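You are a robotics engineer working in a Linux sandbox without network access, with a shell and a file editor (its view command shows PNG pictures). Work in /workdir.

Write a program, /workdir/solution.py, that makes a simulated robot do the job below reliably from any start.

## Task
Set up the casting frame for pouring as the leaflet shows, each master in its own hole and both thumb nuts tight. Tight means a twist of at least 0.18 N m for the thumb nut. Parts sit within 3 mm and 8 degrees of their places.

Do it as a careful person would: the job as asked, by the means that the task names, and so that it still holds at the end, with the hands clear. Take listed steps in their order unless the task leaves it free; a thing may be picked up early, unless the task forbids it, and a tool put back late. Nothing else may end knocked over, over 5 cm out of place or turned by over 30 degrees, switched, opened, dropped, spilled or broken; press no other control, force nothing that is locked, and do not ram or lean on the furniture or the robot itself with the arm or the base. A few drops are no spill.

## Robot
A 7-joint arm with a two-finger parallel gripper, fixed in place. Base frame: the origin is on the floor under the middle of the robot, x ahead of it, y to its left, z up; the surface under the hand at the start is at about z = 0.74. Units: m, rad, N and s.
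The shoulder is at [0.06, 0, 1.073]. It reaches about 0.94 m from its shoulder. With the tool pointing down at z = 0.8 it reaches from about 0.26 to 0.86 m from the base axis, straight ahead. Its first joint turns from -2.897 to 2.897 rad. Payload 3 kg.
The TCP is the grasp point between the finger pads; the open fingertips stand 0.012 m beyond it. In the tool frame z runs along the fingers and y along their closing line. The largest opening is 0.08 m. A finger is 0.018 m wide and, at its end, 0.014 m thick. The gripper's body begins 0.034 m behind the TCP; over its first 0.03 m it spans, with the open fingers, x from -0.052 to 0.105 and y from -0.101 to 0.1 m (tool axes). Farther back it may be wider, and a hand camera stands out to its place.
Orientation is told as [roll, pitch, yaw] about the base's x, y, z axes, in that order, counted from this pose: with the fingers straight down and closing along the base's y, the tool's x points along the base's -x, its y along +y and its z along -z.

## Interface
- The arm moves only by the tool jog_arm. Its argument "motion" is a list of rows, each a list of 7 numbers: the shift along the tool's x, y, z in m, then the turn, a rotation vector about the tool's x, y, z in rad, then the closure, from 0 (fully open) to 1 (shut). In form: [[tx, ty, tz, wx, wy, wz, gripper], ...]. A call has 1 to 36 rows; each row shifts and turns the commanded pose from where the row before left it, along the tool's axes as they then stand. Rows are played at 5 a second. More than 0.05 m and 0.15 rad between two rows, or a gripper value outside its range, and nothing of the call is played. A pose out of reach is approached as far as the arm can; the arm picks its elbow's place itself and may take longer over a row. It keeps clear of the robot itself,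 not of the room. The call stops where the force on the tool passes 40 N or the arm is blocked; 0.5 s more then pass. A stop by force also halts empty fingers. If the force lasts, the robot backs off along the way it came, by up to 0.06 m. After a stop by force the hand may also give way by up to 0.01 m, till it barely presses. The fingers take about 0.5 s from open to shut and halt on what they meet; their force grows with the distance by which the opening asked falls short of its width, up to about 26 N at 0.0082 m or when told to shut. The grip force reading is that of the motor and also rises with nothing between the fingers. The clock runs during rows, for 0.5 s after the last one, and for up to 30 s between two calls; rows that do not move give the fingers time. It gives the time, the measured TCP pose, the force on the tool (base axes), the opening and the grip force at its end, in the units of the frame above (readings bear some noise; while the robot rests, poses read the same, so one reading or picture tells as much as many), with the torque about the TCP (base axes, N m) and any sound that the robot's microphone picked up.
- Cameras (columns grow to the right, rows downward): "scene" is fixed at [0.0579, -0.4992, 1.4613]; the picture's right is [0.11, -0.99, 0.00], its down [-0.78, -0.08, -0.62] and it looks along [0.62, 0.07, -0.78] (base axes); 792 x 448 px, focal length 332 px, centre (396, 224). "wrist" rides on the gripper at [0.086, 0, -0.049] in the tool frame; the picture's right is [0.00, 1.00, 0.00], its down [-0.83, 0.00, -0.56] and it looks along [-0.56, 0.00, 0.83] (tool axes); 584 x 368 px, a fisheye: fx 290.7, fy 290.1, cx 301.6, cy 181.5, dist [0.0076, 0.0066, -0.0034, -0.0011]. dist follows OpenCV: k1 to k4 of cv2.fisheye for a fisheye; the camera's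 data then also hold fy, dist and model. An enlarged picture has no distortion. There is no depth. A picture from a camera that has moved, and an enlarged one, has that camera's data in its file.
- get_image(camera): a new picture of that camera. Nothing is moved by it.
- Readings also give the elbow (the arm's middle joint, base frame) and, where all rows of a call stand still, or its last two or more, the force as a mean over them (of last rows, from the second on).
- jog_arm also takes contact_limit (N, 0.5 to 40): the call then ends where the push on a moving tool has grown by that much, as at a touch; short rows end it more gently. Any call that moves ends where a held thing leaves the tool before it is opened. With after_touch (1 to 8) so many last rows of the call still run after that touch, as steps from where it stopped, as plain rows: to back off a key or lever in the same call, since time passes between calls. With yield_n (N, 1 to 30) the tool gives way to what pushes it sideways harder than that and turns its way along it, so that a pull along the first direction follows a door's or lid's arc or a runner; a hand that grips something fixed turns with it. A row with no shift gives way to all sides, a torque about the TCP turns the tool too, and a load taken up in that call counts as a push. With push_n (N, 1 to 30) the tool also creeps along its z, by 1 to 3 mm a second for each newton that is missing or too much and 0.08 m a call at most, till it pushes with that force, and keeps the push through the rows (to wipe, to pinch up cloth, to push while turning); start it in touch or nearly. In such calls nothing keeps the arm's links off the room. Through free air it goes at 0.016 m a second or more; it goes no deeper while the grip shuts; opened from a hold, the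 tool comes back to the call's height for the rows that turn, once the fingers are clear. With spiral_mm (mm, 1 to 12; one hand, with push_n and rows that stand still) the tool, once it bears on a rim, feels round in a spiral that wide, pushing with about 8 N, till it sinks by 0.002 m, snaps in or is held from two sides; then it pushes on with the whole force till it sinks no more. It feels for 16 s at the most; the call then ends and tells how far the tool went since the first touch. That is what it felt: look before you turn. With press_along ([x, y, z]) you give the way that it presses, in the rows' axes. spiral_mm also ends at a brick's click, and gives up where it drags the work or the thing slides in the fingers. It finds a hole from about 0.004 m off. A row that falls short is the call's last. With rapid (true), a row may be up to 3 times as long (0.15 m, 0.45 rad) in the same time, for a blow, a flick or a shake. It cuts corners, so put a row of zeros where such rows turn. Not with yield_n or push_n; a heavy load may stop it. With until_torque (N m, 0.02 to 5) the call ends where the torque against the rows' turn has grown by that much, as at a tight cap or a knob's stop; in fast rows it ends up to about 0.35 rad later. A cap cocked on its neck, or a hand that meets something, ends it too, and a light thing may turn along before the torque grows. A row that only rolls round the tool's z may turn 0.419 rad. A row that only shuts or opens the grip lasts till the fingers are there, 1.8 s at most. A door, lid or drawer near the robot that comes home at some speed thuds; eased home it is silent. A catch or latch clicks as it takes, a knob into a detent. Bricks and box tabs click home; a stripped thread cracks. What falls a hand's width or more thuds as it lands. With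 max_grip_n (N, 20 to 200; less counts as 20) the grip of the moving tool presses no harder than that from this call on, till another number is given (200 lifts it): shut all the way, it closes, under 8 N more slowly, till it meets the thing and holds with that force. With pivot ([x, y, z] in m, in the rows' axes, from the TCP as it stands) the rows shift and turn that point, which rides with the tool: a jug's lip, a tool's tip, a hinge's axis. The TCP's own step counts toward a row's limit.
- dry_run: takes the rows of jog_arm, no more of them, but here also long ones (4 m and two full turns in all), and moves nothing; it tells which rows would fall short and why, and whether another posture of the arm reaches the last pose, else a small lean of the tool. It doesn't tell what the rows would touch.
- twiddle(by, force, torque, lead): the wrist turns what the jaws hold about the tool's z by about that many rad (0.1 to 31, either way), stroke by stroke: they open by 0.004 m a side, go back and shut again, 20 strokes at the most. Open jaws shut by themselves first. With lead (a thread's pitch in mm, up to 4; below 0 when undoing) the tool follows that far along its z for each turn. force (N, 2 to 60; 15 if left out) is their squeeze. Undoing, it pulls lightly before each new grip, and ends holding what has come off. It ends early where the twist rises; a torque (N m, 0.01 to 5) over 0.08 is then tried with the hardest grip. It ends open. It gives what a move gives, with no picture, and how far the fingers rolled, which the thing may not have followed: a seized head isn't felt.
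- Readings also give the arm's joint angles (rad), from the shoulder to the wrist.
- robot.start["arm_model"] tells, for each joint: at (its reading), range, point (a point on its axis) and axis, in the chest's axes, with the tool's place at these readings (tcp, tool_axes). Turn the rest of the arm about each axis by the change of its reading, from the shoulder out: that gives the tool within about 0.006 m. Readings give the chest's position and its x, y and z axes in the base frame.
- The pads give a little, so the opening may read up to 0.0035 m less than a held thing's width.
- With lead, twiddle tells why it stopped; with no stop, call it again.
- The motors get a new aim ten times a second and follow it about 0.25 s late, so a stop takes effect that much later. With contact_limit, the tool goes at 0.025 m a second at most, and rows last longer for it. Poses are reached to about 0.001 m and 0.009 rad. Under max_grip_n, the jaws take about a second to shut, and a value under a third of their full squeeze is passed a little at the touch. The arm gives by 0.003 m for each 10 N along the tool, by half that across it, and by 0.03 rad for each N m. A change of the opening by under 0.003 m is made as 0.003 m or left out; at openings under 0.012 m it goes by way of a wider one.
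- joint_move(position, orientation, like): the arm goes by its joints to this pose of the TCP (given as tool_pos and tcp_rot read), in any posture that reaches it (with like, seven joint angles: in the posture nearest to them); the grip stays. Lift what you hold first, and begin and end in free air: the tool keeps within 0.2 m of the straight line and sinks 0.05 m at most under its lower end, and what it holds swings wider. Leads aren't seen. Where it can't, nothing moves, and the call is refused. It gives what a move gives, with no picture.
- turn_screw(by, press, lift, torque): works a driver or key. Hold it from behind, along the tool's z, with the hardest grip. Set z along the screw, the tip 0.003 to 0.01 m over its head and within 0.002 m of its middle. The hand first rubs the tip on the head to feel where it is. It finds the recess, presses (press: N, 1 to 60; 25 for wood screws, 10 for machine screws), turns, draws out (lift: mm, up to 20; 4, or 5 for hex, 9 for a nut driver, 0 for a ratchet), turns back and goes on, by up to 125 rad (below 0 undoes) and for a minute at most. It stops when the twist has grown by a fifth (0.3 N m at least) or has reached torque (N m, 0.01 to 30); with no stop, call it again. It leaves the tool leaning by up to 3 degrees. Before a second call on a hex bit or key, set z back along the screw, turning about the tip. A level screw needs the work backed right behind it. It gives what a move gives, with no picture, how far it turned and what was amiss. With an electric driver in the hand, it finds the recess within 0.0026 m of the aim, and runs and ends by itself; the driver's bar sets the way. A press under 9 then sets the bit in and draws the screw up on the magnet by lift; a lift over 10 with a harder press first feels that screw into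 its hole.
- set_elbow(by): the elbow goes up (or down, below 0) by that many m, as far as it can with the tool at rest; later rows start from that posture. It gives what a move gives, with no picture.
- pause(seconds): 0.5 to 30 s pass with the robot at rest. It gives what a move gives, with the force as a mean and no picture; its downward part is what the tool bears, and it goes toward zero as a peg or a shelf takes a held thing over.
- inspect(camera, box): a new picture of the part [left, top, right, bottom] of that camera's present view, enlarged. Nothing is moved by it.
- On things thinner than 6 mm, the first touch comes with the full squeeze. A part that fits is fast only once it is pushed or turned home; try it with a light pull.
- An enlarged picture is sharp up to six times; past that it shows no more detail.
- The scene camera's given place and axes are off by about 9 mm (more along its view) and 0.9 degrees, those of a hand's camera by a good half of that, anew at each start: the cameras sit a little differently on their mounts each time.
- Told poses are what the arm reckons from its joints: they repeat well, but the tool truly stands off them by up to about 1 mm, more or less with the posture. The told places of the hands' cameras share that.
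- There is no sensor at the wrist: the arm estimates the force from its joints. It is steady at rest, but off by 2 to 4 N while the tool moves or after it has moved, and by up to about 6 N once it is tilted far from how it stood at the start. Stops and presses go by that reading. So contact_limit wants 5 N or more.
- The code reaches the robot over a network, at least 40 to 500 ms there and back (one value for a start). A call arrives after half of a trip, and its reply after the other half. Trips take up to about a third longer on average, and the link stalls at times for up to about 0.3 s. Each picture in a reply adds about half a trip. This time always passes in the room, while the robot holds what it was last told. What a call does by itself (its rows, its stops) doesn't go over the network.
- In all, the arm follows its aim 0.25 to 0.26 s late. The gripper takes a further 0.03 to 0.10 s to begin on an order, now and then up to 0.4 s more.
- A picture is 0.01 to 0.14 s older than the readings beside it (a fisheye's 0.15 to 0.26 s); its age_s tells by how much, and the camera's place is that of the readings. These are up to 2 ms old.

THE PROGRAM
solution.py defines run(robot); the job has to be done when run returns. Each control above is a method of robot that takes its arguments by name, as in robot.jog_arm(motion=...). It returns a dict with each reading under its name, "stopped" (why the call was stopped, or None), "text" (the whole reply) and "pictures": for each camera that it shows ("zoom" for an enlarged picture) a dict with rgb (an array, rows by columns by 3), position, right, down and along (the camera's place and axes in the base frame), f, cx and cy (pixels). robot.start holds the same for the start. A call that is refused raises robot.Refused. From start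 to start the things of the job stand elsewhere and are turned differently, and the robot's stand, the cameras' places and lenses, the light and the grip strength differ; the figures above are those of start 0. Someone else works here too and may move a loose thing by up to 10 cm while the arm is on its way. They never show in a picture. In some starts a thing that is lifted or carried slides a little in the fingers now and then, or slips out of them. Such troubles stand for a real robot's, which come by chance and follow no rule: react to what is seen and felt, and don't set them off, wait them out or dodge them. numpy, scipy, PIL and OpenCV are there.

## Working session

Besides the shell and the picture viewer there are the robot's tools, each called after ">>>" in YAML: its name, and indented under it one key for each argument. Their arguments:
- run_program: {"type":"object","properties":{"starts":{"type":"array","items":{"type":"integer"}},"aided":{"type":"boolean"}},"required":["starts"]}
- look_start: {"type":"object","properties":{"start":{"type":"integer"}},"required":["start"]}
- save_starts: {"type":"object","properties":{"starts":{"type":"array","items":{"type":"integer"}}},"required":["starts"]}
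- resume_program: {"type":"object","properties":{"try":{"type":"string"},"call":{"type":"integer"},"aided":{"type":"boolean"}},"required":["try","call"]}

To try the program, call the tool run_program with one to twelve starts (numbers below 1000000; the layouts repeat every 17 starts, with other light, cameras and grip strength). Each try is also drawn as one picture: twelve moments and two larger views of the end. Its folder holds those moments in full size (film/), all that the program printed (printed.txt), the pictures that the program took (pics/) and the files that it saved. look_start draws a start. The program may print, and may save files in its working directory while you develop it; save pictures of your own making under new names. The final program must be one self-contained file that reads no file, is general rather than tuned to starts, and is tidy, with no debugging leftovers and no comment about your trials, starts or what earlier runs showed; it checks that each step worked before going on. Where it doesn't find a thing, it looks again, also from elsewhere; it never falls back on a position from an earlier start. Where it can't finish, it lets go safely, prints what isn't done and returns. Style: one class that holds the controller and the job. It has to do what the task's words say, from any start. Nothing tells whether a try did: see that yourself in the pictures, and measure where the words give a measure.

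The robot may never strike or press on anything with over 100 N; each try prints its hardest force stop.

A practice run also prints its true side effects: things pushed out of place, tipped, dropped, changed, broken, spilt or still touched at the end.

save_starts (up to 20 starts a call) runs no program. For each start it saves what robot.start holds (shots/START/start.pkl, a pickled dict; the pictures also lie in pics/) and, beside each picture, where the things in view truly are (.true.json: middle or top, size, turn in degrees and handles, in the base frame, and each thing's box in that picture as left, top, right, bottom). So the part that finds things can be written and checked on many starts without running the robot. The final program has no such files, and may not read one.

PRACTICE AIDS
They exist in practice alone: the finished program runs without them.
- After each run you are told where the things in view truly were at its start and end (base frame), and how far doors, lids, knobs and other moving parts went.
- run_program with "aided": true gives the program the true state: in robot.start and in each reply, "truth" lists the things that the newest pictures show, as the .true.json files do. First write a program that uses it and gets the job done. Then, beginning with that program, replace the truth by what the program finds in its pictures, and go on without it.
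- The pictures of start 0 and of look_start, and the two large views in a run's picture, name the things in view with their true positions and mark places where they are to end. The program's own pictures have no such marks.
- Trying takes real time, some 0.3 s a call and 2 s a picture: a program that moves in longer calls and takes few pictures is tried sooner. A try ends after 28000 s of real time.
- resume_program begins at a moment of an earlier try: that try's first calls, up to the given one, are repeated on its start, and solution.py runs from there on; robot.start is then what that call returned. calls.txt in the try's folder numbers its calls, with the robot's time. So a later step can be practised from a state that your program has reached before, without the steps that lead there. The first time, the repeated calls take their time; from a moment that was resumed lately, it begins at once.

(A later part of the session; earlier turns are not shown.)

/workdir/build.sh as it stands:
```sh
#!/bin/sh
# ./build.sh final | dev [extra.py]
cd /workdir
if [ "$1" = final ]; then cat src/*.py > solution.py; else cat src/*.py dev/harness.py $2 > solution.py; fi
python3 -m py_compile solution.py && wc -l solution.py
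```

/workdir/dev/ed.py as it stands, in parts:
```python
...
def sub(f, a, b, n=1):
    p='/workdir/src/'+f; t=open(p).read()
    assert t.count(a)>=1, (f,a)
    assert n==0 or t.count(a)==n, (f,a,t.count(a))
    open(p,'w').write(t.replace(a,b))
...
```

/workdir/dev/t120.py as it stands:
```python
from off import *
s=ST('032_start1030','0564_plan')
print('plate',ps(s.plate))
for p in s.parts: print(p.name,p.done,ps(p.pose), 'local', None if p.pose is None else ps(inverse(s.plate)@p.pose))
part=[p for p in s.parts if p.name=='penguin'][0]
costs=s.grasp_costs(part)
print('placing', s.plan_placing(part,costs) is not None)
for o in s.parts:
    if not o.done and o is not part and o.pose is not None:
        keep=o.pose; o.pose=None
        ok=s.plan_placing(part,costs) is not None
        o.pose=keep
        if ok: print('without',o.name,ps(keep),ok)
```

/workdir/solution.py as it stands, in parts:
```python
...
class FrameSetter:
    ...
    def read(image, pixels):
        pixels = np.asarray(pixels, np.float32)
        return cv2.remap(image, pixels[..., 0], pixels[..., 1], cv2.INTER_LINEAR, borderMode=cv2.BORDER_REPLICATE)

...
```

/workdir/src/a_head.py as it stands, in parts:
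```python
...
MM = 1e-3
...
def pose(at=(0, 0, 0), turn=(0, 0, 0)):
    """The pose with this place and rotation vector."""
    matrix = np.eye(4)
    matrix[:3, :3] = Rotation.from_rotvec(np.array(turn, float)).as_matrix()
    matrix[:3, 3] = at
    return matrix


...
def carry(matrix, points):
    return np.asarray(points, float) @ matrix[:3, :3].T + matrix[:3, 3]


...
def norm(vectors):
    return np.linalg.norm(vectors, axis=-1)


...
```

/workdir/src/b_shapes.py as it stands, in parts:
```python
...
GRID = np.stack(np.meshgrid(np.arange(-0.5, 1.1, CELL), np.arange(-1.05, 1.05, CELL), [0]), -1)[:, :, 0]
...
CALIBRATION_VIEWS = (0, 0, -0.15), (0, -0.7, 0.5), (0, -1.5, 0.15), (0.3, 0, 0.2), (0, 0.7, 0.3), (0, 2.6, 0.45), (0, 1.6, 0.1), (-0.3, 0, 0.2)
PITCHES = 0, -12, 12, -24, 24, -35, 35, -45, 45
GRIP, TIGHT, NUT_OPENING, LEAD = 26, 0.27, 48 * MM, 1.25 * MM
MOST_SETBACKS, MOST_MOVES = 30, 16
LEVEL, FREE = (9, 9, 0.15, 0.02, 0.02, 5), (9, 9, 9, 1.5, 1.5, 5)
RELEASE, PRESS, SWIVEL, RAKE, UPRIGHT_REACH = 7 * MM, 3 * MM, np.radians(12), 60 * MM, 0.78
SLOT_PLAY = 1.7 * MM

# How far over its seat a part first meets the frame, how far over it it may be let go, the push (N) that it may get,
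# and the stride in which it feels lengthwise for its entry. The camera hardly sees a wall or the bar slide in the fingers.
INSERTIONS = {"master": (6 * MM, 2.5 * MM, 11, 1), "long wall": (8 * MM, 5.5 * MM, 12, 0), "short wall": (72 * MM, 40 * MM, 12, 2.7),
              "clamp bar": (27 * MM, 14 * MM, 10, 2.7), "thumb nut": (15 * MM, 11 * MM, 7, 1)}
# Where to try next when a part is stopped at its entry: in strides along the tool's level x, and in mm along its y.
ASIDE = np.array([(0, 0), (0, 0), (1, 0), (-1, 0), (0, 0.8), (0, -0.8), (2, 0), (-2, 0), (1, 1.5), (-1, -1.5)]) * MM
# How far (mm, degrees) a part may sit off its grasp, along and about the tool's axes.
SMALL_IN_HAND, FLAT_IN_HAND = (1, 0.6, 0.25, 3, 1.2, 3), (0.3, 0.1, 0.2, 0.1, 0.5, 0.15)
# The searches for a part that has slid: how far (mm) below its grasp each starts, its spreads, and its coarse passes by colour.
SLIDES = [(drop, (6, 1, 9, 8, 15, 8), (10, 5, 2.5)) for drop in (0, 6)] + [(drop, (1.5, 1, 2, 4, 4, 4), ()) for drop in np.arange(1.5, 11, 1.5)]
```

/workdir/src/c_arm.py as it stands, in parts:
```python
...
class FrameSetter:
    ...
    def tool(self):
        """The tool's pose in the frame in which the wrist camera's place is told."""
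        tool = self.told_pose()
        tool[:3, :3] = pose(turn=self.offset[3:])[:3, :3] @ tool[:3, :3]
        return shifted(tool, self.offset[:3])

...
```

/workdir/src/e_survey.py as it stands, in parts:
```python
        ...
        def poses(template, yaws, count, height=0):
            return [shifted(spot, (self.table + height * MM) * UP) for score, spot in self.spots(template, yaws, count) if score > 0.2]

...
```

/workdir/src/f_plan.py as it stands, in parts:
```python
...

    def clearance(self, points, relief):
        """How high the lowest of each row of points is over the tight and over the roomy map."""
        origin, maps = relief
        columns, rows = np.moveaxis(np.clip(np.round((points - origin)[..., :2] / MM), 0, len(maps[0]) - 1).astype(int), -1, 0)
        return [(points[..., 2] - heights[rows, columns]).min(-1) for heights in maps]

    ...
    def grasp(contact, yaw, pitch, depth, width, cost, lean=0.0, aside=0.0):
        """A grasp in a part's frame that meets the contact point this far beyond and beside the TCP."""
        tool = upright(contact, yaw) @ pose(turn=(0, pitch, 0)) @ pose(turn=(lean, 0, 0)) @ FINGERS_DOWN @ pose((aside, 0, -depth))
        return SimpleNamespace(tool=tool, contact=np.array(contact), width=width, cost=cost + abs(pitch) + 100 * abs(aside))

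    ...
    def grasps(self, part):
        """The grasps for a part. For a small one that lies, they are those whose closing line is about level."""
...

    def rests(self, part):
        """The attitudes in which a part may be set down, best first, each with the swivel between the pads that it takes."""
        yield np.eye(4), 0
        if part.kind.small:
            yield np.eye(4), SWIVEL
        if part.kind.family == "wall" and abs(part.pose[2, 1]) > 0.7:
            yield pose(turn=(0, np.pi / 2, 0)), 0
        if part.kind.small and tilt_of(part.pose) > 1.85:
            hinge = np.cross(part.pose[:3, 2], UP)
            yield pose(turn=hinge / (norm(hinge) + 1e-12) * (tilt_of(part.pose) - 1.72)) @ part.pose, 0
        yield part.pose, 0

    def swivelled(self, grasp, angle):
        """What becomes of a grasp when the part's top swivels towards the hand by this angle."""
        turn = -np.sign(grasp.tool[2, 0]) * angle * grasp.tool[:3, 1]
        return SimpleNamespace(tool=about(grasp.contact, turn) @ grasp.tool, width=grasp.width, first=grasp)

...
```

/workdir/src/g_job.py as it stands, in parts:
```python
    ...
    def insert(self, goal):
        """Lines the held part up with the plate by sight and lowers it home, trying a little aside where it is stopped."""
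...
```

View /workdir/m.png

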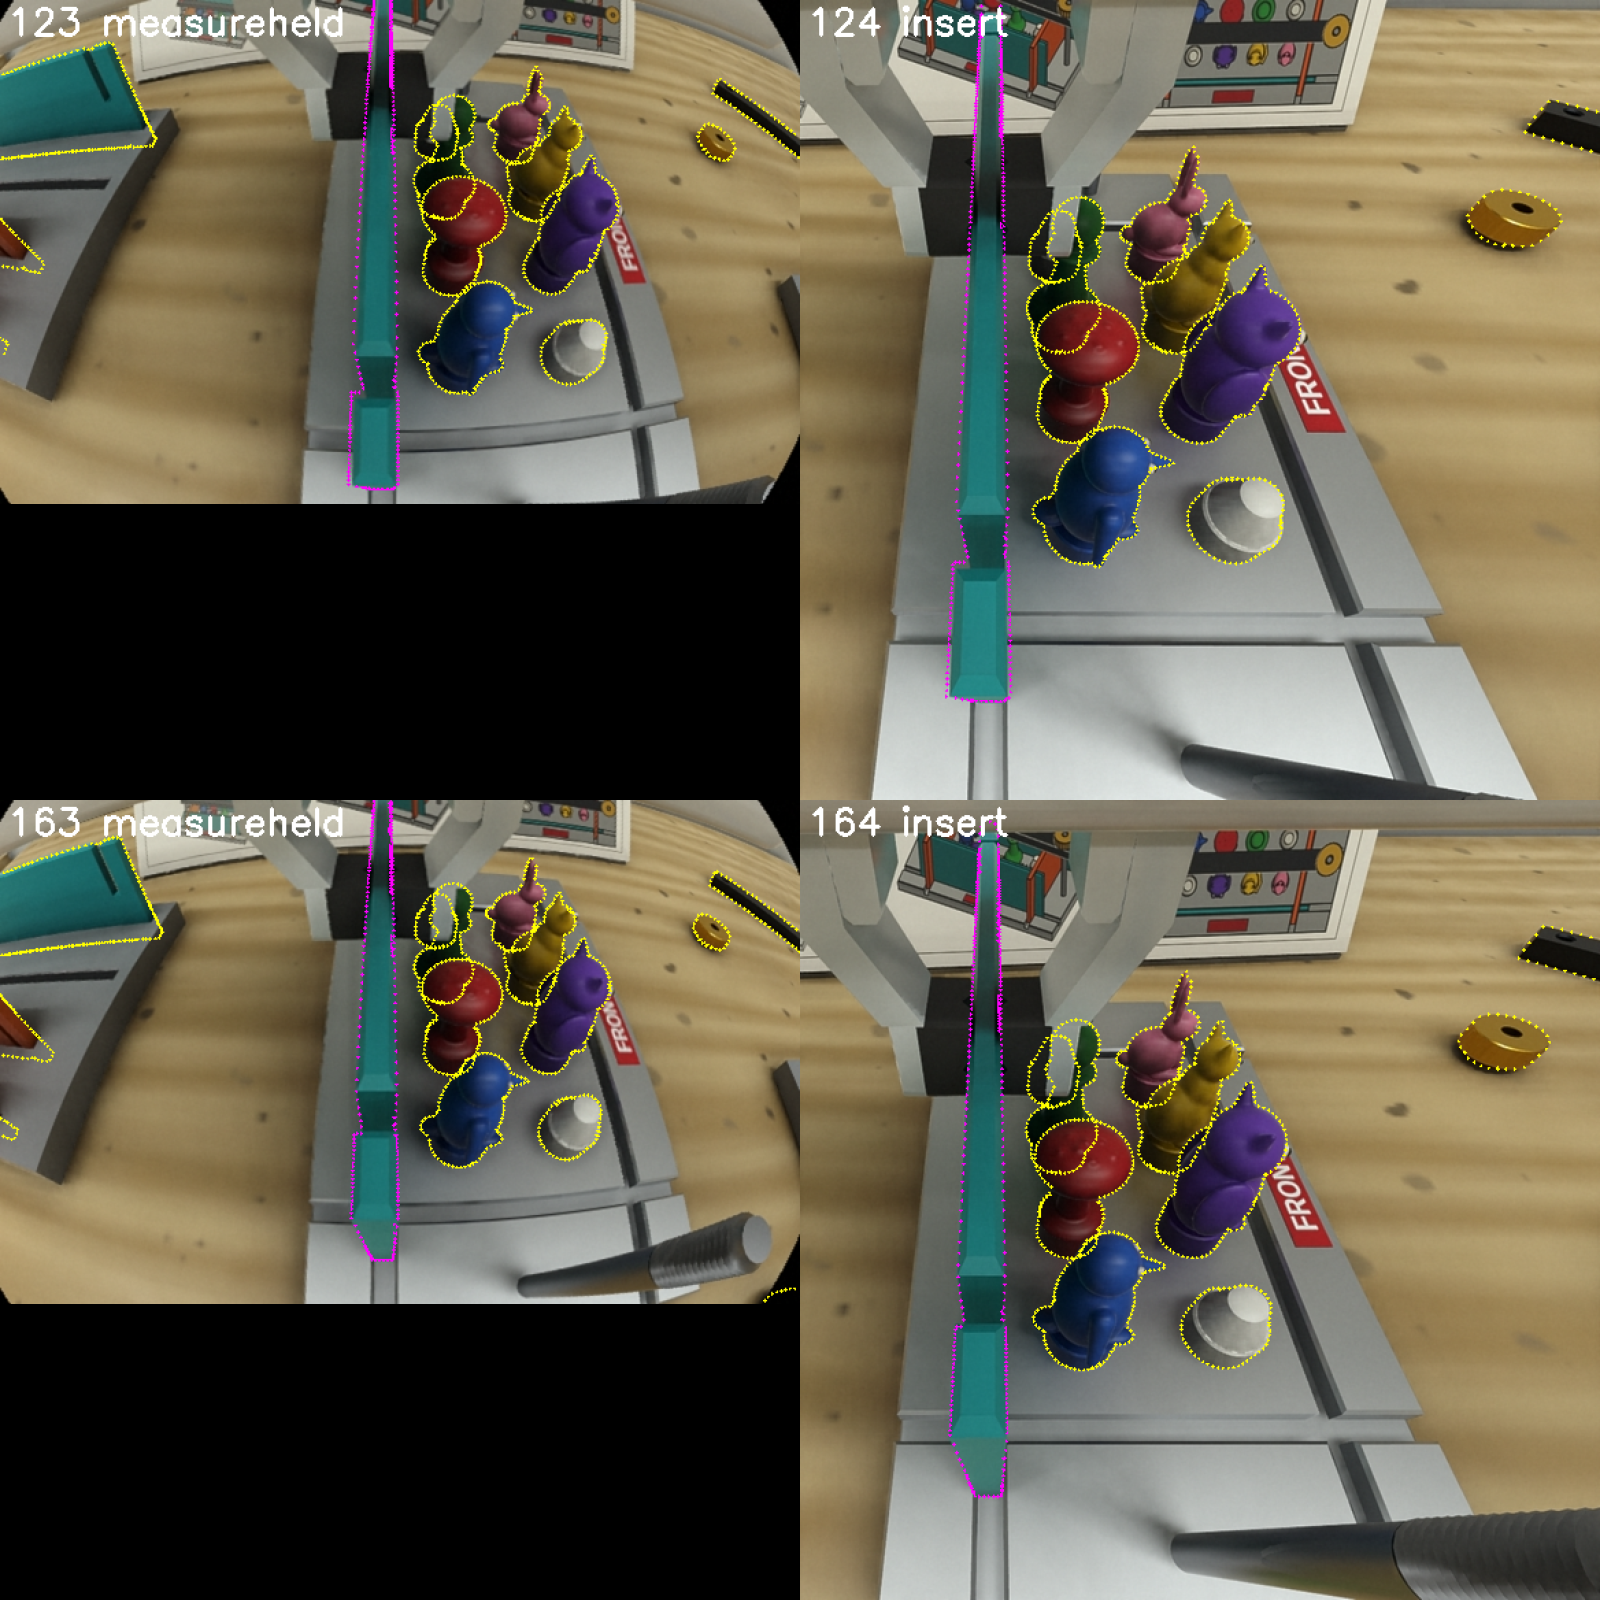

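```bash
cd /workdir && cat src/d_see.py
```

```text
    def balance(self, views):
        """Takes the camera's colour cast from the table's wood."""
        colours = np.vstack([view.rgb[::4, ::4].reshape(-1, 3) for view in views]) + 1.0
        ratios = colours / colours[:, 1:2]
        wood = (np.abs(np.log(ratios / WOOD_RATIOS)) < [0.15, 1, 0.2]).all(1) & (colours[:, 1] > 40)
        if wood.any():
            self.gains = (WOOD_RATIOS / np.median(ratios[wood], 0)).astype(np.float32)

    def smooth(self, view):
        if "smooth" not in view.maps:
            view.maps["smooth"] = cv2.GaussianBlur(view.rgb.astype(np.float32), (0, 0), 0.8) * self.gains
        return view.maps["smooth"]

    def colour(self, view, name):
        """1 where the picture has this colour, else 0."""
        if "tones" not in view.maps:
            hue, saturation, value = cv2.split(cv2.cvtColor(self.smooth(view), cv2.COLOR_RGB2HSV))
            wood = (hue > 28) & (hue < 46) & (saturation > 0.28) & (saturation < 0.55)
            view.maps["tones"] = hue, saturation, value / (np.median(value[wood]) if wood.mean() > 0.03 else 150)
        if " or " in name:
            return np.maximum.reduce([self.colour(view, either) for either in name.split(" or ")])
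        if name not in view.maps:
            hue, saturation, value = view.maps["tones"]
            first, last, dull, rich, dark, bright = COLOURS[name]
            view.maps[name] = (((hue - first) % 360 <= last - first) & (saturation >= dull) & (saturation <= rich)
                               & (value >= dark) & (value <= bright)).astype(np.uint8)
        return view.maps[name]

    @staticmethod
    def read(image, pixels):
        pixels = np.asarray(pixels, np.float32)
        return cv2.remap(image, pixels[..., 0], pixels[..., 1], cv2.INTER_LINEAR, borderMode=cv2.BORDER_REPLICATE)

    @staticmethod
    def look_up(image, pixels, beyond):
        column, row = np.moveaxis(np.round(np.clip(pixels, -9, 9999)).astype(int), -1, 0)
        inside = (column >= 0) & (row >= 0) & (column < image.shape[1]) & (row < image.shape[0])
        return np.where(inside, image[row * inside, column * inside], beyond)

    def metres_per_pixel(self, view, points):
        return norm(points - self.camera(view)[:3, 3]) / view.focal[0]

    def outline(self, view, pieces, placed):
        """A shape's silhouette, with points on its rim (in the shape's frame), their pixels and outward normals."""
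        mask = np.zeros(view.rgb.shape[:2], np.uint8)
        to_camera = inverse(self.camera(view)) @ placed
        rims = [(np.zeros((0, 3)), np.zeros((0, 2)), np.zeros((0, 2)))]
        for piece in pieces:
            piece = before_lens(piece, carry(to_camera, piece)[:, 2] - 0.01)
            if len(piece) < 4:
                continue
            local = carry(to_camera, piece)
            flat = (local[:, :2] / local[:, 2:] * view.focal).astype(np.float32)
            loop = cv2.convexHull(flat, returnPoints=False)[:, 0]
            loop = np.r_[loop, loop[0]]
            run = np.r_[0, np.cumsum(norm(np.diff(local[loop] / norm(local[loop])[:, None], axis=0)))] * view.focal[0]
            stops = np.linspace(0, run[-1], int(np.clip(run[-1] / 3, 12, 500)), endpoint=False)
            points = np.stack([np.interp(np.r_[stops, run[:-1]], run, column) for column in piece[loop].T], 1)
            pixels = np.clip(self.project(view, carry(placed, points)), -3000, 3000)
            cv2.fillPoly(mask, [np.round(pixels[np.argsort(np.r_[stops, run[:-1]])] * 16).astype(np.int32)], 1, shift=4)
            points, pixels = points[:len(stops)], pixels[:len(stops)]
            along = np.roll(pixels, -1, 0) - np.roll(pixels, 1, 0)
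            rims.append((points, pixels, along[:, ::-1] * [1, -1] / (norm(along)[:, None] + 1e-9)))
        points, pixels, normals = map(np.vstack, zip(*rims))
        outer = self.look_up(mask, pixels + 2 * normals, 1) == 0
        return mask, points[outer], pixels[outer], normals[outer]

    def hand_cover(self, view):
        if "hand" not in view.maps:
            mask = self.outline(view, [*fingers(view.opening), block((-24, 24), (-104, 104), (-50, -34))], view.tool)[0]
            mask = cv2.dilate(mask, np.ones((int(view.focal[0] / 45) | 1,) * 2))
            if view.dist is not None:
                rows, columns = np.indices(mask.shape)
                mask[np.hypot(columns - view.centre[0], rows - view.centre[1]) > 0.98 * view.focal[0]] = 1
            view.maps["hand"] = mask
        return view.maps["hand"]

    def cover(self, view, behind, *subjects):
        """The pixels in which the hand, or something known that stands before this point, is in the way."""
        mask, eye = self.hand_cover(view).copy(), self.camera(view)[:3, 3]
        things = [(part.kind.pieces, part.pose, part.kind.skin[::11]) for part in self.parts
                  if part.pose is not None and not any(part is subject for subject in subjects)]
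        if self.plate is not None:
            things += [([stud], self.plate, stud) for stud in STUDS]
        for pieces, placed, points in things:
            sights = carry(placed, points) - eye
            if behind is None or norm(sights[(sights @ (behind - eye) / norm(sights)).argmax()]) < norm(behind - eye):
                mask |= cv2.dilate(self.outline(view, pieces, placed)[0], np.ones((5, 5)))
        return mask

    def lookalikes(self, view, shape=None, subject=None):
        """The pixels of the hand, of the leaflet, which shows all colours, and of the other known parts of a sort."""
        mask = self.hand_cover(view).copy()
        twins = [(shape, part.pose) for part in self.parts if part.kind is shape and part is not subject]
        for sort, placed in [*twins, (LEAFLET, self.leaflet)]:
            if placed is not None:
                mask |= cv2.dilate(self.outline(view, sort.pieces, placed)[0], np.ones((5, 5)))
        return mask

    def share_in_view(self, view, hidden, part):
        mask = self.outline(view, part.kind.pieces, part.pose)[0]
        return (mask > hidden).sum() / max(mask.sum(), 1)

    # ---- Fitting shapes to pictures

    @staticmethod
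    def peak_offset(strength, index):
        rows = np.arange(len(index))
        index = np.clip(index, 1, strength.shape[1] - 2)
        before, at, after = (strength[rows, index + step] for step in (-1, 0, 1))
        return index + np.clip(0.5 * (after - before) / np.maximum(2 * at - before - after, 1e-6), -1, 1)

    def match_rim(self, view, shape, placed, hidden, reach, by_colour):
        """Pairs the points on a part's rim with the picture's nearest edges, of its colour or of any kind."""
        _, points, pixels, normals = self.outline(view, shape.pieces, placed)
        clear = (self.look_up(hidden, pixels + 3 * normals, 1) | self.look_up(hidden, pixels - 3 * normals, 1)) == 0
        clear &= points[:, 2] > shape.sunk
        points, pixels, normals = points[clear], pixels[clear], normals[clear]
        if len(points) < 5:
            return None
        scale = self.metres_per_pixel(view, carry(placed, points))
        span = max(reach / np.median(scale), 2.5)
        steps = np.linspace(-span - 2, span + 2, 31)
        line = pixels[:, None] + steps[:, None] * normals[:, None]
        if by_colour:
            profile = self.read(self.colour(view, shape.colour).astype(np.float32), line)
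            strength, least = -ndimage.gaussian_filter1d(profile, 2, axis=1, order=1, mode="nearest"), 0.08
        else:
            strength, least = norm(np.gradient(self.read(self.smooth(view), line), steps, axis=1)), 3.0
        index = (strength * np.exp(-0.5 * (steps / span) ** 2)).argmax(1)
        found = (strength[np.arange(len(index)), index] > least) & (index > 0) & (index < 30)
        offsets = steps[0] + self.peak_offset(strength, index) * (steps[1] - steps[0])
        return SimpleNamespace(view=view, points=points[found], normals=normals[found], scale=scale[found], tried=len(points),
                               edges=(pixels + offsets[:, None] * normals)[found])

    def misfit(self, matches, placed):
        return np.concatenate([((self.project(match.view, carry(placed, match.points)) - match.edges) * match.normals).sum(1)
                               * match.scale for match in matches])

    def solve(self, matches, model, values, spreads, reach):
        """Moves the values that `model` turns into a pose so that the matches fit, as far as their spreads allow."""
        if not matches:
            return values
        noise = np.concatenate([0.12 * MM + 0.25 * match.scale for match in matches])
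        share = np.concatenate([np.full(len(match.points), 20 / max(match.tried, 60)) for match in matches])
        for _ in range(3):
            misfit = self.misfit(matches, model(values))
            slopes = np.stack([self.misfit(matches, model(values + 1e-5 * unit)) - misfit for unit in np.eye(len(values))], 1) / 1e-5
            weights = share / noise ** 2 / (1 + (misfit / (noise + 0.3 * reach)) ** 2) ** 2
            values = values - np.linalg.solve(slopes.T @ (slopes * weights[:, None]) + np.diag(spreads ** -2.0),
                                              slopes.T @ (weights * misfit) + values / spreads ** 2)
        return values

    def agreement(self, matches, placed):
        """The share of the visible edge that the pictures confirm."""
        if not matches:
            return 0.0
        tolerance = np.concatenate([0.3 * MM + 0.5 * match.scale for match in matches])
        return np.exp(-0.5 * (self.misfit(matches, placed) / tolerance) ** 2).sum() / sum(match.tried for match in matches)

    def fit(self, shape, views, covers, start, spreads, frame=None, coarse=(10, 5, 2.5)):
        """Refines a part's pose. The spreads (mm, degrees) tell how far it may be off along and about the frame's axes."""
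        frame = pose(start[:3, 3]) if frame is None else frame
        spreads = np.r_[np.array(spreads[:3]) * MM, np.radians(spreads[3:])]

        def model(values):
            return frame @ pose(values[:3], values[3:]) @ inverse(frame) @ start

        values = np.zeros(6)
        for reach, by_colour in [(reach * MM, True) for reach in coarse] + [(1.5 * MM, False), (0.7 * MM, False), (0.7 * MM, False)]:
            matches = [self.match_rim(view, shape, model(values), hidden, reach, by_colour) for view, hidden in zip(views, covers)]
            matches = [match for match in matches if match]
            values = self.solve(matches, model, values, spreads, reach)
        placed = model(values)
        return placed, self.agreement(matches, placed) * min(1, self.filling(shape, views, covers, placed) / 0.7)

    def filling(self, shape, views, covers, placed):
        """The share of a part's visible silhouette that has its colour."""
        coloured = visible = 0
        for view, hidden in zip(views, covers):
            inside = self.outline(view, shape.pieces, placed)[0] > hidden
            coloured += self.colour(view, "steel or black" if shape.colour == "white" else shape.colour)[inside].sum()
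            visible += inside.sum()
        return coloured / max(visible, 1)

    def guess_poses(self, shape, views, covers, point):
        """Poses in which a part would touch the planes that graze the patches of its colour around this point."""
        normals, levels = [], []
        for view, hidden in zip(views, covers):
            patch = cv2.morphologyEx(self.colour(view, shape.colour) & ~hidden, cv2.MORPH_OPEN, np.ones((2, 2)))
            labels = cv2.connectedComponents(patch)[1]
            rows, columns = np.nonzero(labels)
            away = norm(np.c_[columns, rows] - self.project(view, point)) * self.metres_per_pixel(view, point)
            near = labels[rows, columns][away < shape.radius]
            if len(near) < 20:
                continue
            pixels = np.c_[columns, rows][(labels[rows, columns] == np.bincount(near).argmax()) & (away < 2.2 * shape.radius)]
            for way in map(heading, np.arange(20) * np.pi / 10):
                extreme = pixels[(pixels @ way[:2]).argmax()]
                if not self.look_up(hidden, extreme + 3 * way[:2], 1):
                    normal = np.cross(*self.rays(view, [extreme, extreme + [way[1], -way[0]]]))
                    normals.append(normal / norm(normal))
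                    levels.append(normals[-1] @ self.camera(view)[:3, 3])
        if len(normals) < 20:
            return []
        normals = np.array(normals)
        turns = self.attitudes(shape)
        room = levels - (np.einsum("hij,ki->hkj", turns, normals) @ shape.corners[::len(shape.corners) // 250 + 1].T).max(2)
        weights = np.ones(room.shape)
        for _ in range(4):
            places = np.linalg.solve(np.einsum("hk,ki,kj->hij", weights, normals, normals) + 1e-6 * np.eye(3),
                                     ((weights * room) @ normals)[..., None])[..., 0]
            errors = np.abs(places @ normals.T - room)
            weights = 1 / (1 + errors / MM)
        guesses = []
        for best in np.argsort(np.minimum(errors, 4 * MM).mean(1))[:150]:
            guess = pose(places[best], turn_of(turns[best]))
            if len(guesses) < 5 and all(self.turn_between(shape, guess, other) > 0.6 for other in guesses):
                guesses.append(guess)
        return guesses

    def edge_poses(self, shape, views, covers, point):
        """Poses near this point in which a round part's rim would lie on the pictures' edges, whatever their colour."""
        shifts = block(np.arange(-24, 25, 2), np.arange(-24, 25, 2), (0, 10, 13, 16))
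        turns = [pose(turn=np.radians(tilt) * heading(way)) for tilt in (0, 23, 46, 68, 90, 114, 135, 157, 180)
                 for way in np.linspace(0, 2 * np.pi, 1 + int(21 * np.sin(np.radians(tilt))), endpoint=False)]
        rests = [shifted(turn, np.r_[(point - carry(turn, shape.middle))[:2], self.table - carry(turn, shape.corners)[:, 2].min()])
                 for turn in turns]
        totals = np.zeros((len(rests), len(shifts)))
        for view, hidden in zip(views, covers):
            down, across = np.gradient(self.smooth(view), axis=(0, 1))
            slopes = np.array([norm(across * x + down * y) for x, y, _ in map(heading, np.arange(8) * np.pi / 8)])
            size = max(MM / self.metres_per_pixel(view, point), 0.8)
            edges = np.array([cv2.GaussianBlur(cv2.dilate(edge, np.ones((int(size) | 1,) * 2)), (0, 0), 0.7 * size) * (hidden == 0)
                              for edge in np.clip(slopes - 1.5 * np.roll(slopes, 4, 0) - 1, 0, 4).astype(np.float32)])
            low = point * [1, 1, 0] + (self.table + shape.radius) * UP
            moves = self.project(view, low + shifts) - self.project(view, low)
            for total, rest in zip(totals, rests):
                pixels, normals = (values[::len(values) // 50 + 1] for values in self.outline(view, shape.pieces, rest)[2:])
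                ways = np.round(np.arctan2(normals[:, 1], normals[:, 0]) * 8 / np.pi).astype(int) % 8
                columns, rows = np.clip(pixels + moves[:, None] + 0.5, 0, np.array(hidden.shape[::-1]) - 1).astype(int).transpose(2, 0, 1)
                total += edges[ways, rows, columns].sum(1) / max(len(ways), 1)
        return [shifted(rests[best], shifts[totals[best].argmax()]) for best in np.argsort(-totals.max(1))[:4]]

    @staticmethod
    def attitudes(shape):
        """The turns from which a part's pose is guessed. Walls and the bar rest with their length about level, or on end."""
        if not shape.small:
            rolls = range(0, 181 if shape.family == "wall" else 91, 15)
            return Rotation.from_euler("ZYX", list(product(range(0, 360, 6), (-30, -15, 0, 15, 30, 90), rolls)), degrees=True).as_matrix()
        spins = np.arange(0, 360 // shape.turns, 20) if shape.turns else [0]
        angles = [(way, tilt, spin) for tilt in (0, 35, 60, 80, 100, 180) for spin in spins
                  for way in (np.arange(0, 360, 20) if tilt % 180 else (0, 10))]
        return Rotation.from_euler("ZXZ", angles, degrees=True).as_matrix()

    @staticmethod
    def nearest_twin(shape, wanted, actual):
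        """Of the poses that look the same as the wanted one, the one that is turned most like the actual one."""
        between = inverse(wanted) @ actual
        spin = np.arctan2(between[1, 0] - between[0, 1], between[0, 0] + between[1, 1])
        if shape.turns:
            spin = np.round(spin * shape.turns / (2 * np.pi)) * 2 * np.pi / shape.turns
        return wanted @ upright((0, 0, 0), spin)

    def turn_between(self, shape, one, other):
        return norm(turn_of(inverse(self.nearest_twin(shape, one, other)) @ other))

    def plausibility(self, shape, placed):
        """Speaks for a part that stands, and that rests on the table; a small one may also rest in a hole or on the plate."""
        gap = carry(placed, shape.corners)[:, 2].min() - self.table
        if shape.small:
            return -25 * min(*np.abs(gap - np.array([0, 10 * MM, PLATE_TOP])), 4 * MM) - 0.03 * (tilt_of(placed) > 0.5)
        return 25 * min(gap, 0) - 0.12 * (tilt_of(placed) > 0.12)

    def fit_anew(self, shape, views, point, remembered, subject=None):
        """The pose that suits the pictures best, however the part stands or lies, and how well it suits them."""
        def best_of(fits):
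            return max(fits, key=lambda fit: fit[1] + self.plausibility(shape, fit[0]))

        covers = [self.cover(view, point, subject) for view in views]
        spreads = (9, 9, 9, 9, 9, 20)
        fits = [self.fit(shape, views, covers, start, spreads if shape.small else (9, 9, 3, 1.5, 1.5, 5)) for start in remembered]
        fits += [self.fit(shape, views, covers, start, (2, 2, 2, 3, 3, 5), coarse=()) for start in remembered]
        if shape.small or best_of(fits)[1] < 0.7 or tilt_of(best_of(fits)[0]) > 0.12:
            others = [hidden | self.lookalikes(view, shape, subject) for view, hidden in zip(views, covers)]
            guesses = [pose((*point[:2], self.table))] * shape.small + self.guess_poses(shape, views, others, point)
            fits += [self.fit(shape, views, covers, start, spreads) for start in guesses]
        if not shape.small and 0.4 < max(score for _, score in fits) < 0.78:
            slid = product((remembered[-1], best_of(fits)[0]), (-18, -12, -6, 6, 12, 18))
            fits += [self.fit(shape, views, covers, start @ pose((by * MM, 0, 0)), (4, 2, 2, 1.5, 1.5, 2), coarse=(3,)) for start, by in slid]
        if not shape.turns and 0.1 < max(score for _, score in fits) < 0.8:
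            fits += [self.fit(shape, views, covers, start, spreads, coarse=()) for start in self.edge_poses(shape, views, others, point)]
        placed, score = best_of(fits)
        if score > 0.25:
            turns = [eighths * np.pi / 4 * UP for eighths in range(1, 8) if shape.turns == 1]
            turns += [(np.pi, 0, 0)] * bool(shape.family in ("wall", "nut") and tilt_of(placed) > 0.12)
            turned = [self.fit(shape, views, covers, placed @ about(shape.middle, turn), spreads, coarse=(4, 3)) for turn in turns]
            placed, score = best_of([(placed, score), *turned])
        face = 2 if shape.small else np.abs(placed[2, :3]).argmax()
        skew = np.cross(placed[:3, face], np.sign(placed[2, face]) * UP)
        level = about(carry(placed, shape.middle), skew) @ placed
        gap = carry(level, shape.corners)[:, 2].min() - self.table
        if norm(skew) < 0.17 and abs(gap) < 2.5 * MM:
            resting = self.fit(shape, views, covers, shifted(level, -gap * UP), (9, 9, 0.1, 0.1, 0.1, 20), coarse=())
            if norm(skew) < 0.06 or resting[1] > score - 0.08:
                return resting[0], max(resting[1], score)
        return placed, score

    # ---- The plate

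    def search_plate(self, view, hidden, plate):
        """The score and the pose, within 2 cm and 4 degrees of this one, that lays the plate's edges on the picture's."""
        across, down = np.meshgrid(np.arange(-147, 148), np.arange(-98, 99))
        level = np.stack([across * MM, down * MM, np.full(across.shape, PLATE_TOP)], -1)
        pixels = self.project(view, carry(plate, level))
        image, clear = self.read(self.smooth(view), pixels), self.look_up(hidden, pixels, 1) == 0
        slopes = [ndimage.gaussian_filter(np.minimum(norm(np.gradient(image, axis=axis)), 15) * clear, 0.8) for axis in (1, 0)]
        slopes = [(slope - ndimage.uniform_filter(slope, 15)).astype(np.float32) for slope in slopes]
        best = (-np.inf, plate)
        for yaw in np.radians(np.arange(-4, 4.1, 0.8)):
            columns, rows = np.round(carry(upright((0, 0, 0), yaw), PLATE_EDGES)[:, :2].T / MM + [[127], [78]]).astype(int)
            total = 0
            for axis, slope in enumerate(slopes):
                template = np.zeros((157, 255), np.float32)
                template[rows, columns] = PLATE_EDGE_NORMALS[:, axis] ** 2
                total = total + cv2.matchTemplate(slope, template, cv2.TM_CCORR)
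            _, score, _, (column, row) = cv2.minMaxLoc(total)
            if score > best[0]:
                best = score, plate @ upright(((column - 20) * MM, (row - 20) * MM, 0), yaw)
        return best

    def match_plate(self, view, hidden, plate, reach):
        """Pairs the plate's edge points with the first edge that is met on the way off the flat top."""
        steps = np.linspace(-reach - 0.4 * MM, reach + 0.4 * MM, 33)
        sideways = np.cross(PLATE_EDGE_NORMALS, UP)
        lines = PLATE_EDGES[:, None] + steps[:, None] * PLATE_EDGE_NORMALS[:, None]
        pixels = self.project(view, carry(plate, lines))
        along = self.project(view, carry(plate, PLATE_EDGES + 0.5 * MM * sideways)) - pixels[:, 16]
        profile = sum(self.read(self.smooth(view), pixels + side * along[:, None]) for side in (-2, -1, 0, 1, 2)) / 5
        strength = norm(np.gradient(profile, axis=1)) / (norm(pixels[:, 17] - pixels[:, 16])[:, None] + 1e-6)
        peaks = ((strength[:, 1:-1] >= strength[:, :-2]) & (strength[:, 1:-1] > strength[:, 2:])
                 & (strength[:, 1:-1] > np.maximum(3.5, 0.4 * strength.max(1, keepdims=True))))
        offsets = steps[0] + self.peak_offset(strength, peaks.argmax(1) + 1) * (steps[1] - steps[0])
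        edges = self.project(view, carry(plate, PLATE_EDGES + offsets[:, None] * PLATE_EDGE_NORMALS))
        clear = (self.look_up(hidden, pixels[:, ::8], 1) == 0).all(1)
        found = clear & peaks.any(1)
        return SimpleNamespace(view=view, points=PLATE_EDGES[found], edges=edges[found], tried=max(clear.sum(), 40),
                               normals=(along[:, ::-1] * [1, -1] / (norm(along)[:, None] + 1e-9))[found],
                               scale=self.metres_per_pixel(view, carry(plate, PLATE_EDGES[found])))

    def fit_plate(self, views, start, spreads=LEVEL):
        """The plate's pose in these pictures, how well it suits them, and the matches. Unless level, it may be nearer or farther."""
        covers = [self.cover(view, None) for view in views]
        sight = start[:3, 3] - self.camera(views[0])[:3, 3]
        starts = [shifted(start, depth * MM * sight / norm(sight)) for depth in ([0] if spreads is LEVEL else range(-30, 31, 5))]
        found = max((self.search_plate(views[0], covers[0], start) for start in starts), key=lambda found: found[0])[1]
        return max((self.refine_plate(views, covers, plate, spreads) for plate in (found, start)), key=lambda fit: fit[1])

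    def refine_plate(self, views, covers, start, spreads):
        spreads = np.r_[np.array(spreads[:3]) * MM, np.radians(spreads[3:])]
        values = np.zeros(6)
        for reach in 1.8 * MM, 1.2 * MM, 0.9 * MM:
            matches = [self.match_plate(view, hidden, start @ pose(values[:3], values[3:]), reach) for view, hidden in zip(views, covers)]
            values = self.solve(matches, lambda moved: start @ pose(moved[:3], moved[3:]), values, spreads, 0.5 * reach)
        plate = start @ pose(values[:3], values[3:])
        return plate, self.agreement(matches, plate) * min(1, self.filling(PLATE, views, covers, plate) / 0.7), matches

    def calibrate(self, views):
        """Finds how the wrist camera really sits, from pictures of the plate. Tells whether most of them agree on it."""
        start, values = self.plate, np.zeros(12)
        spreads = np.r_[30 * MM, 30 * MM, MM, 1e-3, 1e-3, 0.1, 8 * MM, 8 * MM, 12 * MM, [0.015] * 3]

        def model(values):
            self.mount = pose(values[6:9], values[9:])
            return start @ pose(values[:3], values[3:6])

        for _ in range(3):
            fits = [self.fit_plate([view], self.plate, FREE) for view in views]
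            matches = [fit[2][0] for fit in fits if fit[1] > 0.5]
            for reach in 40 * MM, 10 * MM, 2 * MM:
                values = self.solve(matches, model, values, spreads, reach)
            for reach in 1.5 * MM, 1.0 * MM, 0.9 * MM:
                self.plate = model(values)
                for view in views:
                    view.maps.pop("hand", None)
                matches = [self.match_plate(view, self.cover(view, None), self.plate, reach) for view in views]
                values = self.solve(matches, model, values, spreads, 0.5 * reach)
            self.plate = model(values)
            agreeing = sum(self.agreement([match], self.plate) > 0.5 for match in matches)
            if agreeing == len(views):
                break
        return agreeing > max(3, 0.7 * len(views))
```

```bash
cd /workdir && ./build.sh final && python3 - <<'E'
import ast,re
src=open('solution.py').read(); tree=ast.parse(src)
names=[]
for n in ast.walk(tree):
    if isinstance(n,(ast.FunctionDef,ast.ClassDef)): names.append(n.name)
for n in tree.body:
    if isinstance(n,ast.Assign):
        for t in n.targets:
            names+= [x.id for x in ast.walk(t) if isinstance(x,ast.Name)]
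    if isinstance(n,(ast.Import,ast.ImportFrom)): names+=[a.asname or a.name for a in n.names]
print([n for n in set(names) if len(re.findall(r'\b'+n+r'\b',src))<2])
# unused locals / params
for f in ast.walk(tree):
    if isinstance(f,ast.FunctionDef):
        st={x.id for x in ast.walk(f) if isinstance(x,ast.Name) and isinstance(x.ctx,ast.Store)}|{a.arg for a in f.args.args}
        ld={x.id for x in ast.walk(f) if isinstance(x,ast.Name) and isinstance(x.ctx,ast.Load)}
        u=st-ld-{'_'}
        if u: print(f.name,u)
print(max(map(len,src.split('\n'))), sum(len(l)>140 for l in src.split('\n')))
print([l for l in src.split('\n') if re.search(r'trial|start \d|run \d|debug|TODO|earlier run',l,re.I)])
E
python3 -m pyflakes solution.py 2>&1 | head
```

```text
1958 solution.py
['__init__']
edge_poses {'total'}
clearance {'self'}
rests {'self'}
swivelled {'self'}
151 11
[]
python3.13: No module named pyflakes
```

```bash
cd /workdir && awk 'length>136 {print FILENAME": "FNR": "length": "$0}' src/*.py
```

```text
src/b_shapes.py: 186: 143: CALIBRATION_VIEWS = (0, 0, -0.15), (0, -0.7, 0.5), (0, -1.5, 0.15), (0.3, 0, 0.2), (0, 0.7, 0.3), (0, 2.6, 0.45), (0, 1.6, 0.1), (-0.3, 0, 0.2)
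src/b_shapes.py: 203: 144: SLIDES = [(drop, (6, 1, 9, 8, 15, 8), (10, 5, 2.5)) for drop in (0, 6)] + [(drop, (1.5, 1, 2, 4, 4, 4), ()) for drop in np.arange(1.5, 11, 1.5)]
src/d_see.py: 242: 138:                 columns, rows = np.clip(pixels + moves[:, None] + 0.5, 0, np.array(hidden.shape[::-1]) - 1).astype(int).transpose(2, 0, 1)
src/d_see.py: 251: 138:             return Rotation.from_euler("ZYX", list(product(range(0, 360, 6), (-30, -15, 0, 15, 30, 90), rolls)), degrees=True).as_matrix()
src/d_see.py: 291: 142:             fits += [self.fit(shape, views, covers, start @ pose((by * MM, 0, 0)), (4, 2, 2, 1.5, 1.5, 2), coarse=(3,)) for start, by in slid]
src/d_see.py: 293: 137:             fits += [self.fit(shape, views, covers, start, spreads, coarse=()) for start in self.edge_poses(shape, views, others, point)]
src/d_see.py: 364: 138:             matches = [self.match_plate(view, hidden, start @ pose(values[:3], values[3:]), reach) for view, hidden in zip(views, covers)]
src/e_survey.py: 93: 146:                 for spot in poses([(maps[height], 1, -half, half, -30, 30), (maps[height], -1, -half - 30, half + 30, -66, 66)], yaws, 2, height):
src/f_plan.py: 32: 138:             points = (HAND + openings[some, None, None] * HAND_TRAVEL) @ tools[some, :3, :3].transpose(0, 2, 1) + tools[some, None, :3, 3]
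src/f_plan.py: 49: 138:             strain = 0.25 * np.abs(angles[:, 6] + 0.3) + 2 * np.maximum(0, 1.0 - angles[:, 3]) + np.arccos(-tools[free, 2, 2].clip(-1, 1))
src/f_plan.py: 103: 143:         return ([self.grasp((x, 0, top - 4 * MM), yaw, pitch, depth, 6 * MM, 25 * abs(x) + 100 * depth + 3 * abs(pitch) + 40 * abs(lean), lean)
src/f_plan.py: 117: 144:                 grasps = [self.grasp((x, 0, 6 * MM), yaw, pitch, depth, 20 * MM, 40 * abs(x) + 100 * depth) for x, yaw, pitch, depth in choices]
src/f_plan.py: 122: 138:                     shape, level + 90 - 90 * side + np.array([0, -7, 7]), side * np.arange(20, 182, 7), (0, -5.5, 5.5), (3, 7.5, 9.5), 9)]
src/f_plan.py: 135: 141:         merit = np.minimum(room, 0.13) - 0.06 * norm((GRID - part.pose[:3, 3])[..., :2]) - 0.5 * np.maximum(np.abs(distance - 0.58) - 0.1, 0)
src/f_plan.py: 161: 151:         grasps = [grasp for grasp in self.grasps(part) if grasp.tool[2, 2] < -0.3 and carry(poses[0] @ grasp.tool, HAND[::9])[:, 2].min() > self.table]
src/f_plan.py: 325: 150:         choices = product((0, -0.4 * shape.radius, 0.4 * shape.radius), (6 * MM, 10 * MM, 14 * MM), np.arange(8) * np.pi / 4, np.radians(PITCHES[:5]))
src/g_job.py: 22: 138:         tops = [carry(part.pose, part.kind.corners)[:, 2].max() for part in self.parts if part.pose is not None and part is not self.held]
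src/g_job.py: 136: 148:             fits = [self.fit(shape, [view], [cover], shifted(gripped, -drop * MM * UP), spreads, frame, coarse) for drop, spreads, coarse in SLIDES]
src/g_job.py: 217: 137:         placed, score = self.fit(nut.kind, [view], [self.hand_cover(view)], pose(nut.pose[:3, 3]), (1.5, 1.5, 2, 1, 1, 1), coarse=(4, 2))
src/g_job.py: 329: 143:             grasp = SimpleNamespace(tool=inverse(self.in_hand) @ pose(-short * UP), contact=self.contact, width=self.reading["width"] + 2 * MM)
```

```bash
cd /workdir && cat > /tmp/e2.py <<'E'
import sys; sys.path.insert(0,'/workdir/dev')
from ed import *
sub('b_shapes.py','''CALIBRATION_VIEWS = (0, 0, -0.15), (0, -0.7, 0.5), (0, -1.5, 0.15), (0.3, 0, 0.2), (0, 0.7, 0.3), (0, 2.6, 0.45), (0, 1.6, 0.1), (-0.3, 0, 0.2)
''','''# Each view of the plate for measuring the camera's mount: its swing round the base, the side it looks from, and its lean.
CALIBRATION_VIEWS = [(0, 0, -0.15), (0, -0.7, 0.5), (0, -1.5, 0.15), (0.3, 0, 0.2),
                     (0, 0.7, 0.3), (0, 2.6, 0.45), (0, 1.6, 0.1), (-0.3, 0, 0.2)]
''')
sub('b_shapes.py','''GRIP, TIGHT, NUT_OPENING, LEAD = 26, 0.27, 48 * MM, 1.25 * MM
MOST_SETBACKS, MOST_MOVES = 30, 16
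LEVEL, FREE = (9, 9, 0.15, 0.02, 0.02, 5), (9, 9, 9, 1.5, 1.5, 5)
RELEASE, PRESS, SWIVEL, RAKE, UPRIGHT_REACH = 7 * MM, 3 * MM, np.radians(12), 60 * MM, 0.78
SLOT_PLAY = 1.7 * MM
''','''MOST_SETBACKS, MOST_MOVES = 30, 16
GRIP = 26  # N
TIGHT = 0.27  # N m, with a margin over the 0.18 that is asked for
LEAD = 1.25 * MM  # of the studs' thread
NUT_OPENING, RAKE = 48 * MM, 60 * MM  # the fingers' openings round a nut and for raking
RELEASE = 7 * MM  # how much wider than a part the fingers open to let it go
PRESS, SWIVEL = 3 * MM, np.radians(12)  # for drawing a leaning part upright on the table
SLOT_PLAY = 1.7 * MM  # how far a long wall may be off lengthwise
UPRIGHT_REACH = 0.78
''')
sub('b_shapes.py','''# How far (mm, degrees) a part may sit off its grasp, along and about the tool's axes.
''','''# How far (mm, degrees) the plate may be off, along and about its axes: when it is known to rest on the table, and before.
LEVEL, FREE = (9, 9, 0.15, 0.02, 0.02, 5), (9, 9, 9, 1.5, 1.5, 5)
# How far (mm, degrees) a part may sit off its grasp, along and about the tool's axes.
''')
sub('b_shapes.py','''SLIDES = [(drop, (6, 1, 9, 8, 15, 8), (10, 5, 2.5)) for drop in (0, 6)] + [(drop, (1.5, 1, 2, 4, 4, 4), ()) for drop in np.arange(1.5, 11, 1.5)]''',
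'''SLIDES = ([(drop, (6, 1, 9, 8, 15, 8), (10, 5, 2.5)) for drop in (0, 6)]
          + [(drop, (1.5, 1, 2, 4, 4, 4), ()) for drop in np.arange(1.5, 11, 1.5)])''')
sub('b_shapes.py','''PITCHES = 0, -12''','''# The hand's leans (degrees) in the plane of its pads that are tried for a grasp.
PITCHES = 0, -12''')
sub('d_see.py','''(4, 2, 2, 1.5, 1.5, 2), coarse=(3,)) for start, by in slid]''','''(4, 2, 2, 1.5, 1.5, 2), coarse=(3,))
                     for start, by in slid]''')
sub('e_survey.py','''                for spot in poses([(maps[height], 1, -half, half, -30, 30), (maps[height], -1, -half - 30, half + 30, -66, 66)], yaws, 2, height):
''','''                lying = [(maps[height], 1, -half, half, -30, 30), (maps[height], -1, -half - 30, half + 30, -66, 66)]
                for spot in poses(lying, yaws, 2, height):
''')
sub('f_plan.py','''        return ([self.grasp((x, 0, top - 4 * MM), yaw, pitch, depth, 6 * MM, 25 * abs(x) + 100 * depth + 3 * abs(pitch) + 40 * abs(lean), lean)
''','''        return ([self.grasp((x, 0, top - 4 * MM), yaw, pitch, depth, 6 * MM,
                            25 * abs(x) + 100 * depth + 3 * abs(pitch) + 40 * abs(lean), lean)
''')
sub('f_plan.py','''40 * abs(x) + 100 * depth) for x, yaw, pitch, depth in choices]''','''40 * abs(x) + 100 * depth)
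                          for x, yaw, pitch, depth in choices]''')
sub('f_plan.py','''        merit = np.minimum(room, 0.13) - 0.06 * norm((GRID - part.pose[:3, 3])[..., :2]) - 0.5 * np.maximum(np.abs(distance - 0.58) - 0.1, 0)
''','''        strain = np.maximum(np.abs(distance - 0.58) - 0.1, 0)
        merit = np.minimum(room, 0.13) - 0.06 * norm((GRID - part.pose[:3, 3])[..., :2]) - 0.5 * strain
''')
sub('f_plan.py','''        grasps = [grasp for grasp in self.grasps(part) if grasp.tool[2, 2] < -0.3 and carry(''','''        grasps = [grasp for grasp in self.grasps(part)
                  if grasp.tool[2, 2] < -0.3 and carry(''')
sub('f_plan.py','''(6 * MM, 10 * MM, 14 * MM), np.arange(8) * np.pi / 4, np.radians(PITCHES[:5]))''','''(6 * MM, 10 * MM, 14 * MM),
                          np.arange(8) * np.pi / 4, np.radians(PITCHES[:5]))''')
sub('g_job.py','''spreads, frame, coarse) for drop, spreads, coarse in SLIDES]''','''spreads, frame, coarse)
                    for drop, spreads, coarse in SLIDES]''')
sub('g_job.py','''contact=self.contact, width=self.reading["width"] + 2 * MM)''','''contact=self.contact,
                                    width=self.reading["width"] + 2 * MM)''')
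sub('f_plan.py','''    def clearance(self, points, relief):''','''    @staticmethod
    def clearance(points, relief):''')
sub('f_plan.py','''    def rests(self, part):''','''    @staticmethod
    def rests(part):''')
sub('f_plan.py','''    def swivelled(self, grasp, angle):''','''    @staticmethod
    def swivelled(grasp, angle):''')
E
python3 /tmp/e2.py && awk 'length>140' src/*.py | wc -l && cd dev && python3 t120.py | tail -2 && cd .. && ./build.sh dev && mkdir -p bak/c13_2 && cp src/*.py bak/c13_2/
```

```text
0
placing False
without long wall [680.4 130.0 758.7 y74.8 t86.7] True
2064 solution.py
```

>>> run_program:
  starts: [1037,1038,1039,1040,1041,1042,1043,1044,1045,1046,1047,1048]

```text
start 1037: the simulator could not run this start; take another

start 1038: the simulator could not run this start; take another

start 1039: the simulator could not run this start; take another

start 1040: the simulator could not run this start; take another

start 1041: the simulator could not run this start; take another

start 1042: the simulator could not run this start; take another

start 1043: the simulator could not run this start; take another

start 1044: the simulator could not run this start; take another

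start 1045: the program ran to its end; ended at 2191 s after 868 calls; force stops 0; side effects: none; picture: runs/034_start1045/film.png
truly, at the start (base frame, m): casting plate middle [0.532, 0.5, 0.794], turned -42.0 degrees; locating cone middle [0.73, 0.479, 0.754], turned 5.0 degrees; owl master middle [0.913, 0.214, 0.77], turned -169.0 degrees; cat master middle [0.483, 0.373, 0.768], turned 2.0 degrees; rabbit master middle [0.598, 0.212, 0.749], turned -4.0 degrees; penguin master middle [0.443, 0.214, 0.767], turned 160.0 degrees; mushroom master middle [0.508, 0.123, 0.765], turned -82.0 degrees; pawn master middle [0.439, 0.328, 0.769], turned 47.0 degrees; locating cone middle [0.615, 0.065, 0.754], turned 122.0 degrees; long wall middle [0.283, 0.628, 0.782], turned -77.0 degrees; short wall middle [0.19, 0.606, 0.782], turned -77.0 degrees; long wall middle [0.33, 0.639, 0.782], turned -77.0 degrees; short wall middle [0.236, 0.617, 0.782], turned -77.0 degrees; clamp bar middle [0.761, 0.357, 0.746], turned -56.0 degrees; thumb nut middle [0.665, 0.555, 0.747], turned -135.0 degrees; thumb nut middle [0.338, 0.422, 0.747], turned 28.0 degrees
truly, at the end (base frame, m): casting plate middle [0.53, 0.499, 0.794], turned -43.0 degrees; locating cone middle [0.477, 0.521, 0.764], turned 26.0 degrees; owl master middle [0.503, 0.496, 0.779], turned -43.0 degrees; cat master middle [0.532, 0.471, 0.777], turned -44.0 degrees; rabbit master middle [0.557, 0.449, 0.776], turned -43.0 degrees; penguin master middle [0.505, 0.55, 0.777], turned -42.0 degrees; mushroom master middle [0.531, 0.525, 0.774], turned -43.0 degrees; pawn master middle [0.557, 0.501, 0.779], turned 93.0 degrees; long wall middle [0.499, 0.466, 0.785], turned -43.0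 degrees; short wall middle [0.588, 0.445, 0.785], turned -133.0 degrees; long wall middle [0.561, 0.532, 0.785], turned -43.0 degrees; short wall middle [0.472, 0.553, 0.785], turned -133.0 degrees; clamp bar middle [0.53, 0.499, 0.827], turned -43.0 degrees; thumb nut middle [0.453, 0.571, 0.84], turned 31.0 degrees; thumb nut middle [0.608, 0.427, 0.84], turned -52.0 degrees; casting frame leaflet middle [0.761, 0.657, 0.873], turned -46.0 degrees
The casting frame is set up.

start 1046: the simulator could not run this start; take another

start 1047: the simulator could not run this start; take another

start 1048: the simulator could not run this start; take another
```

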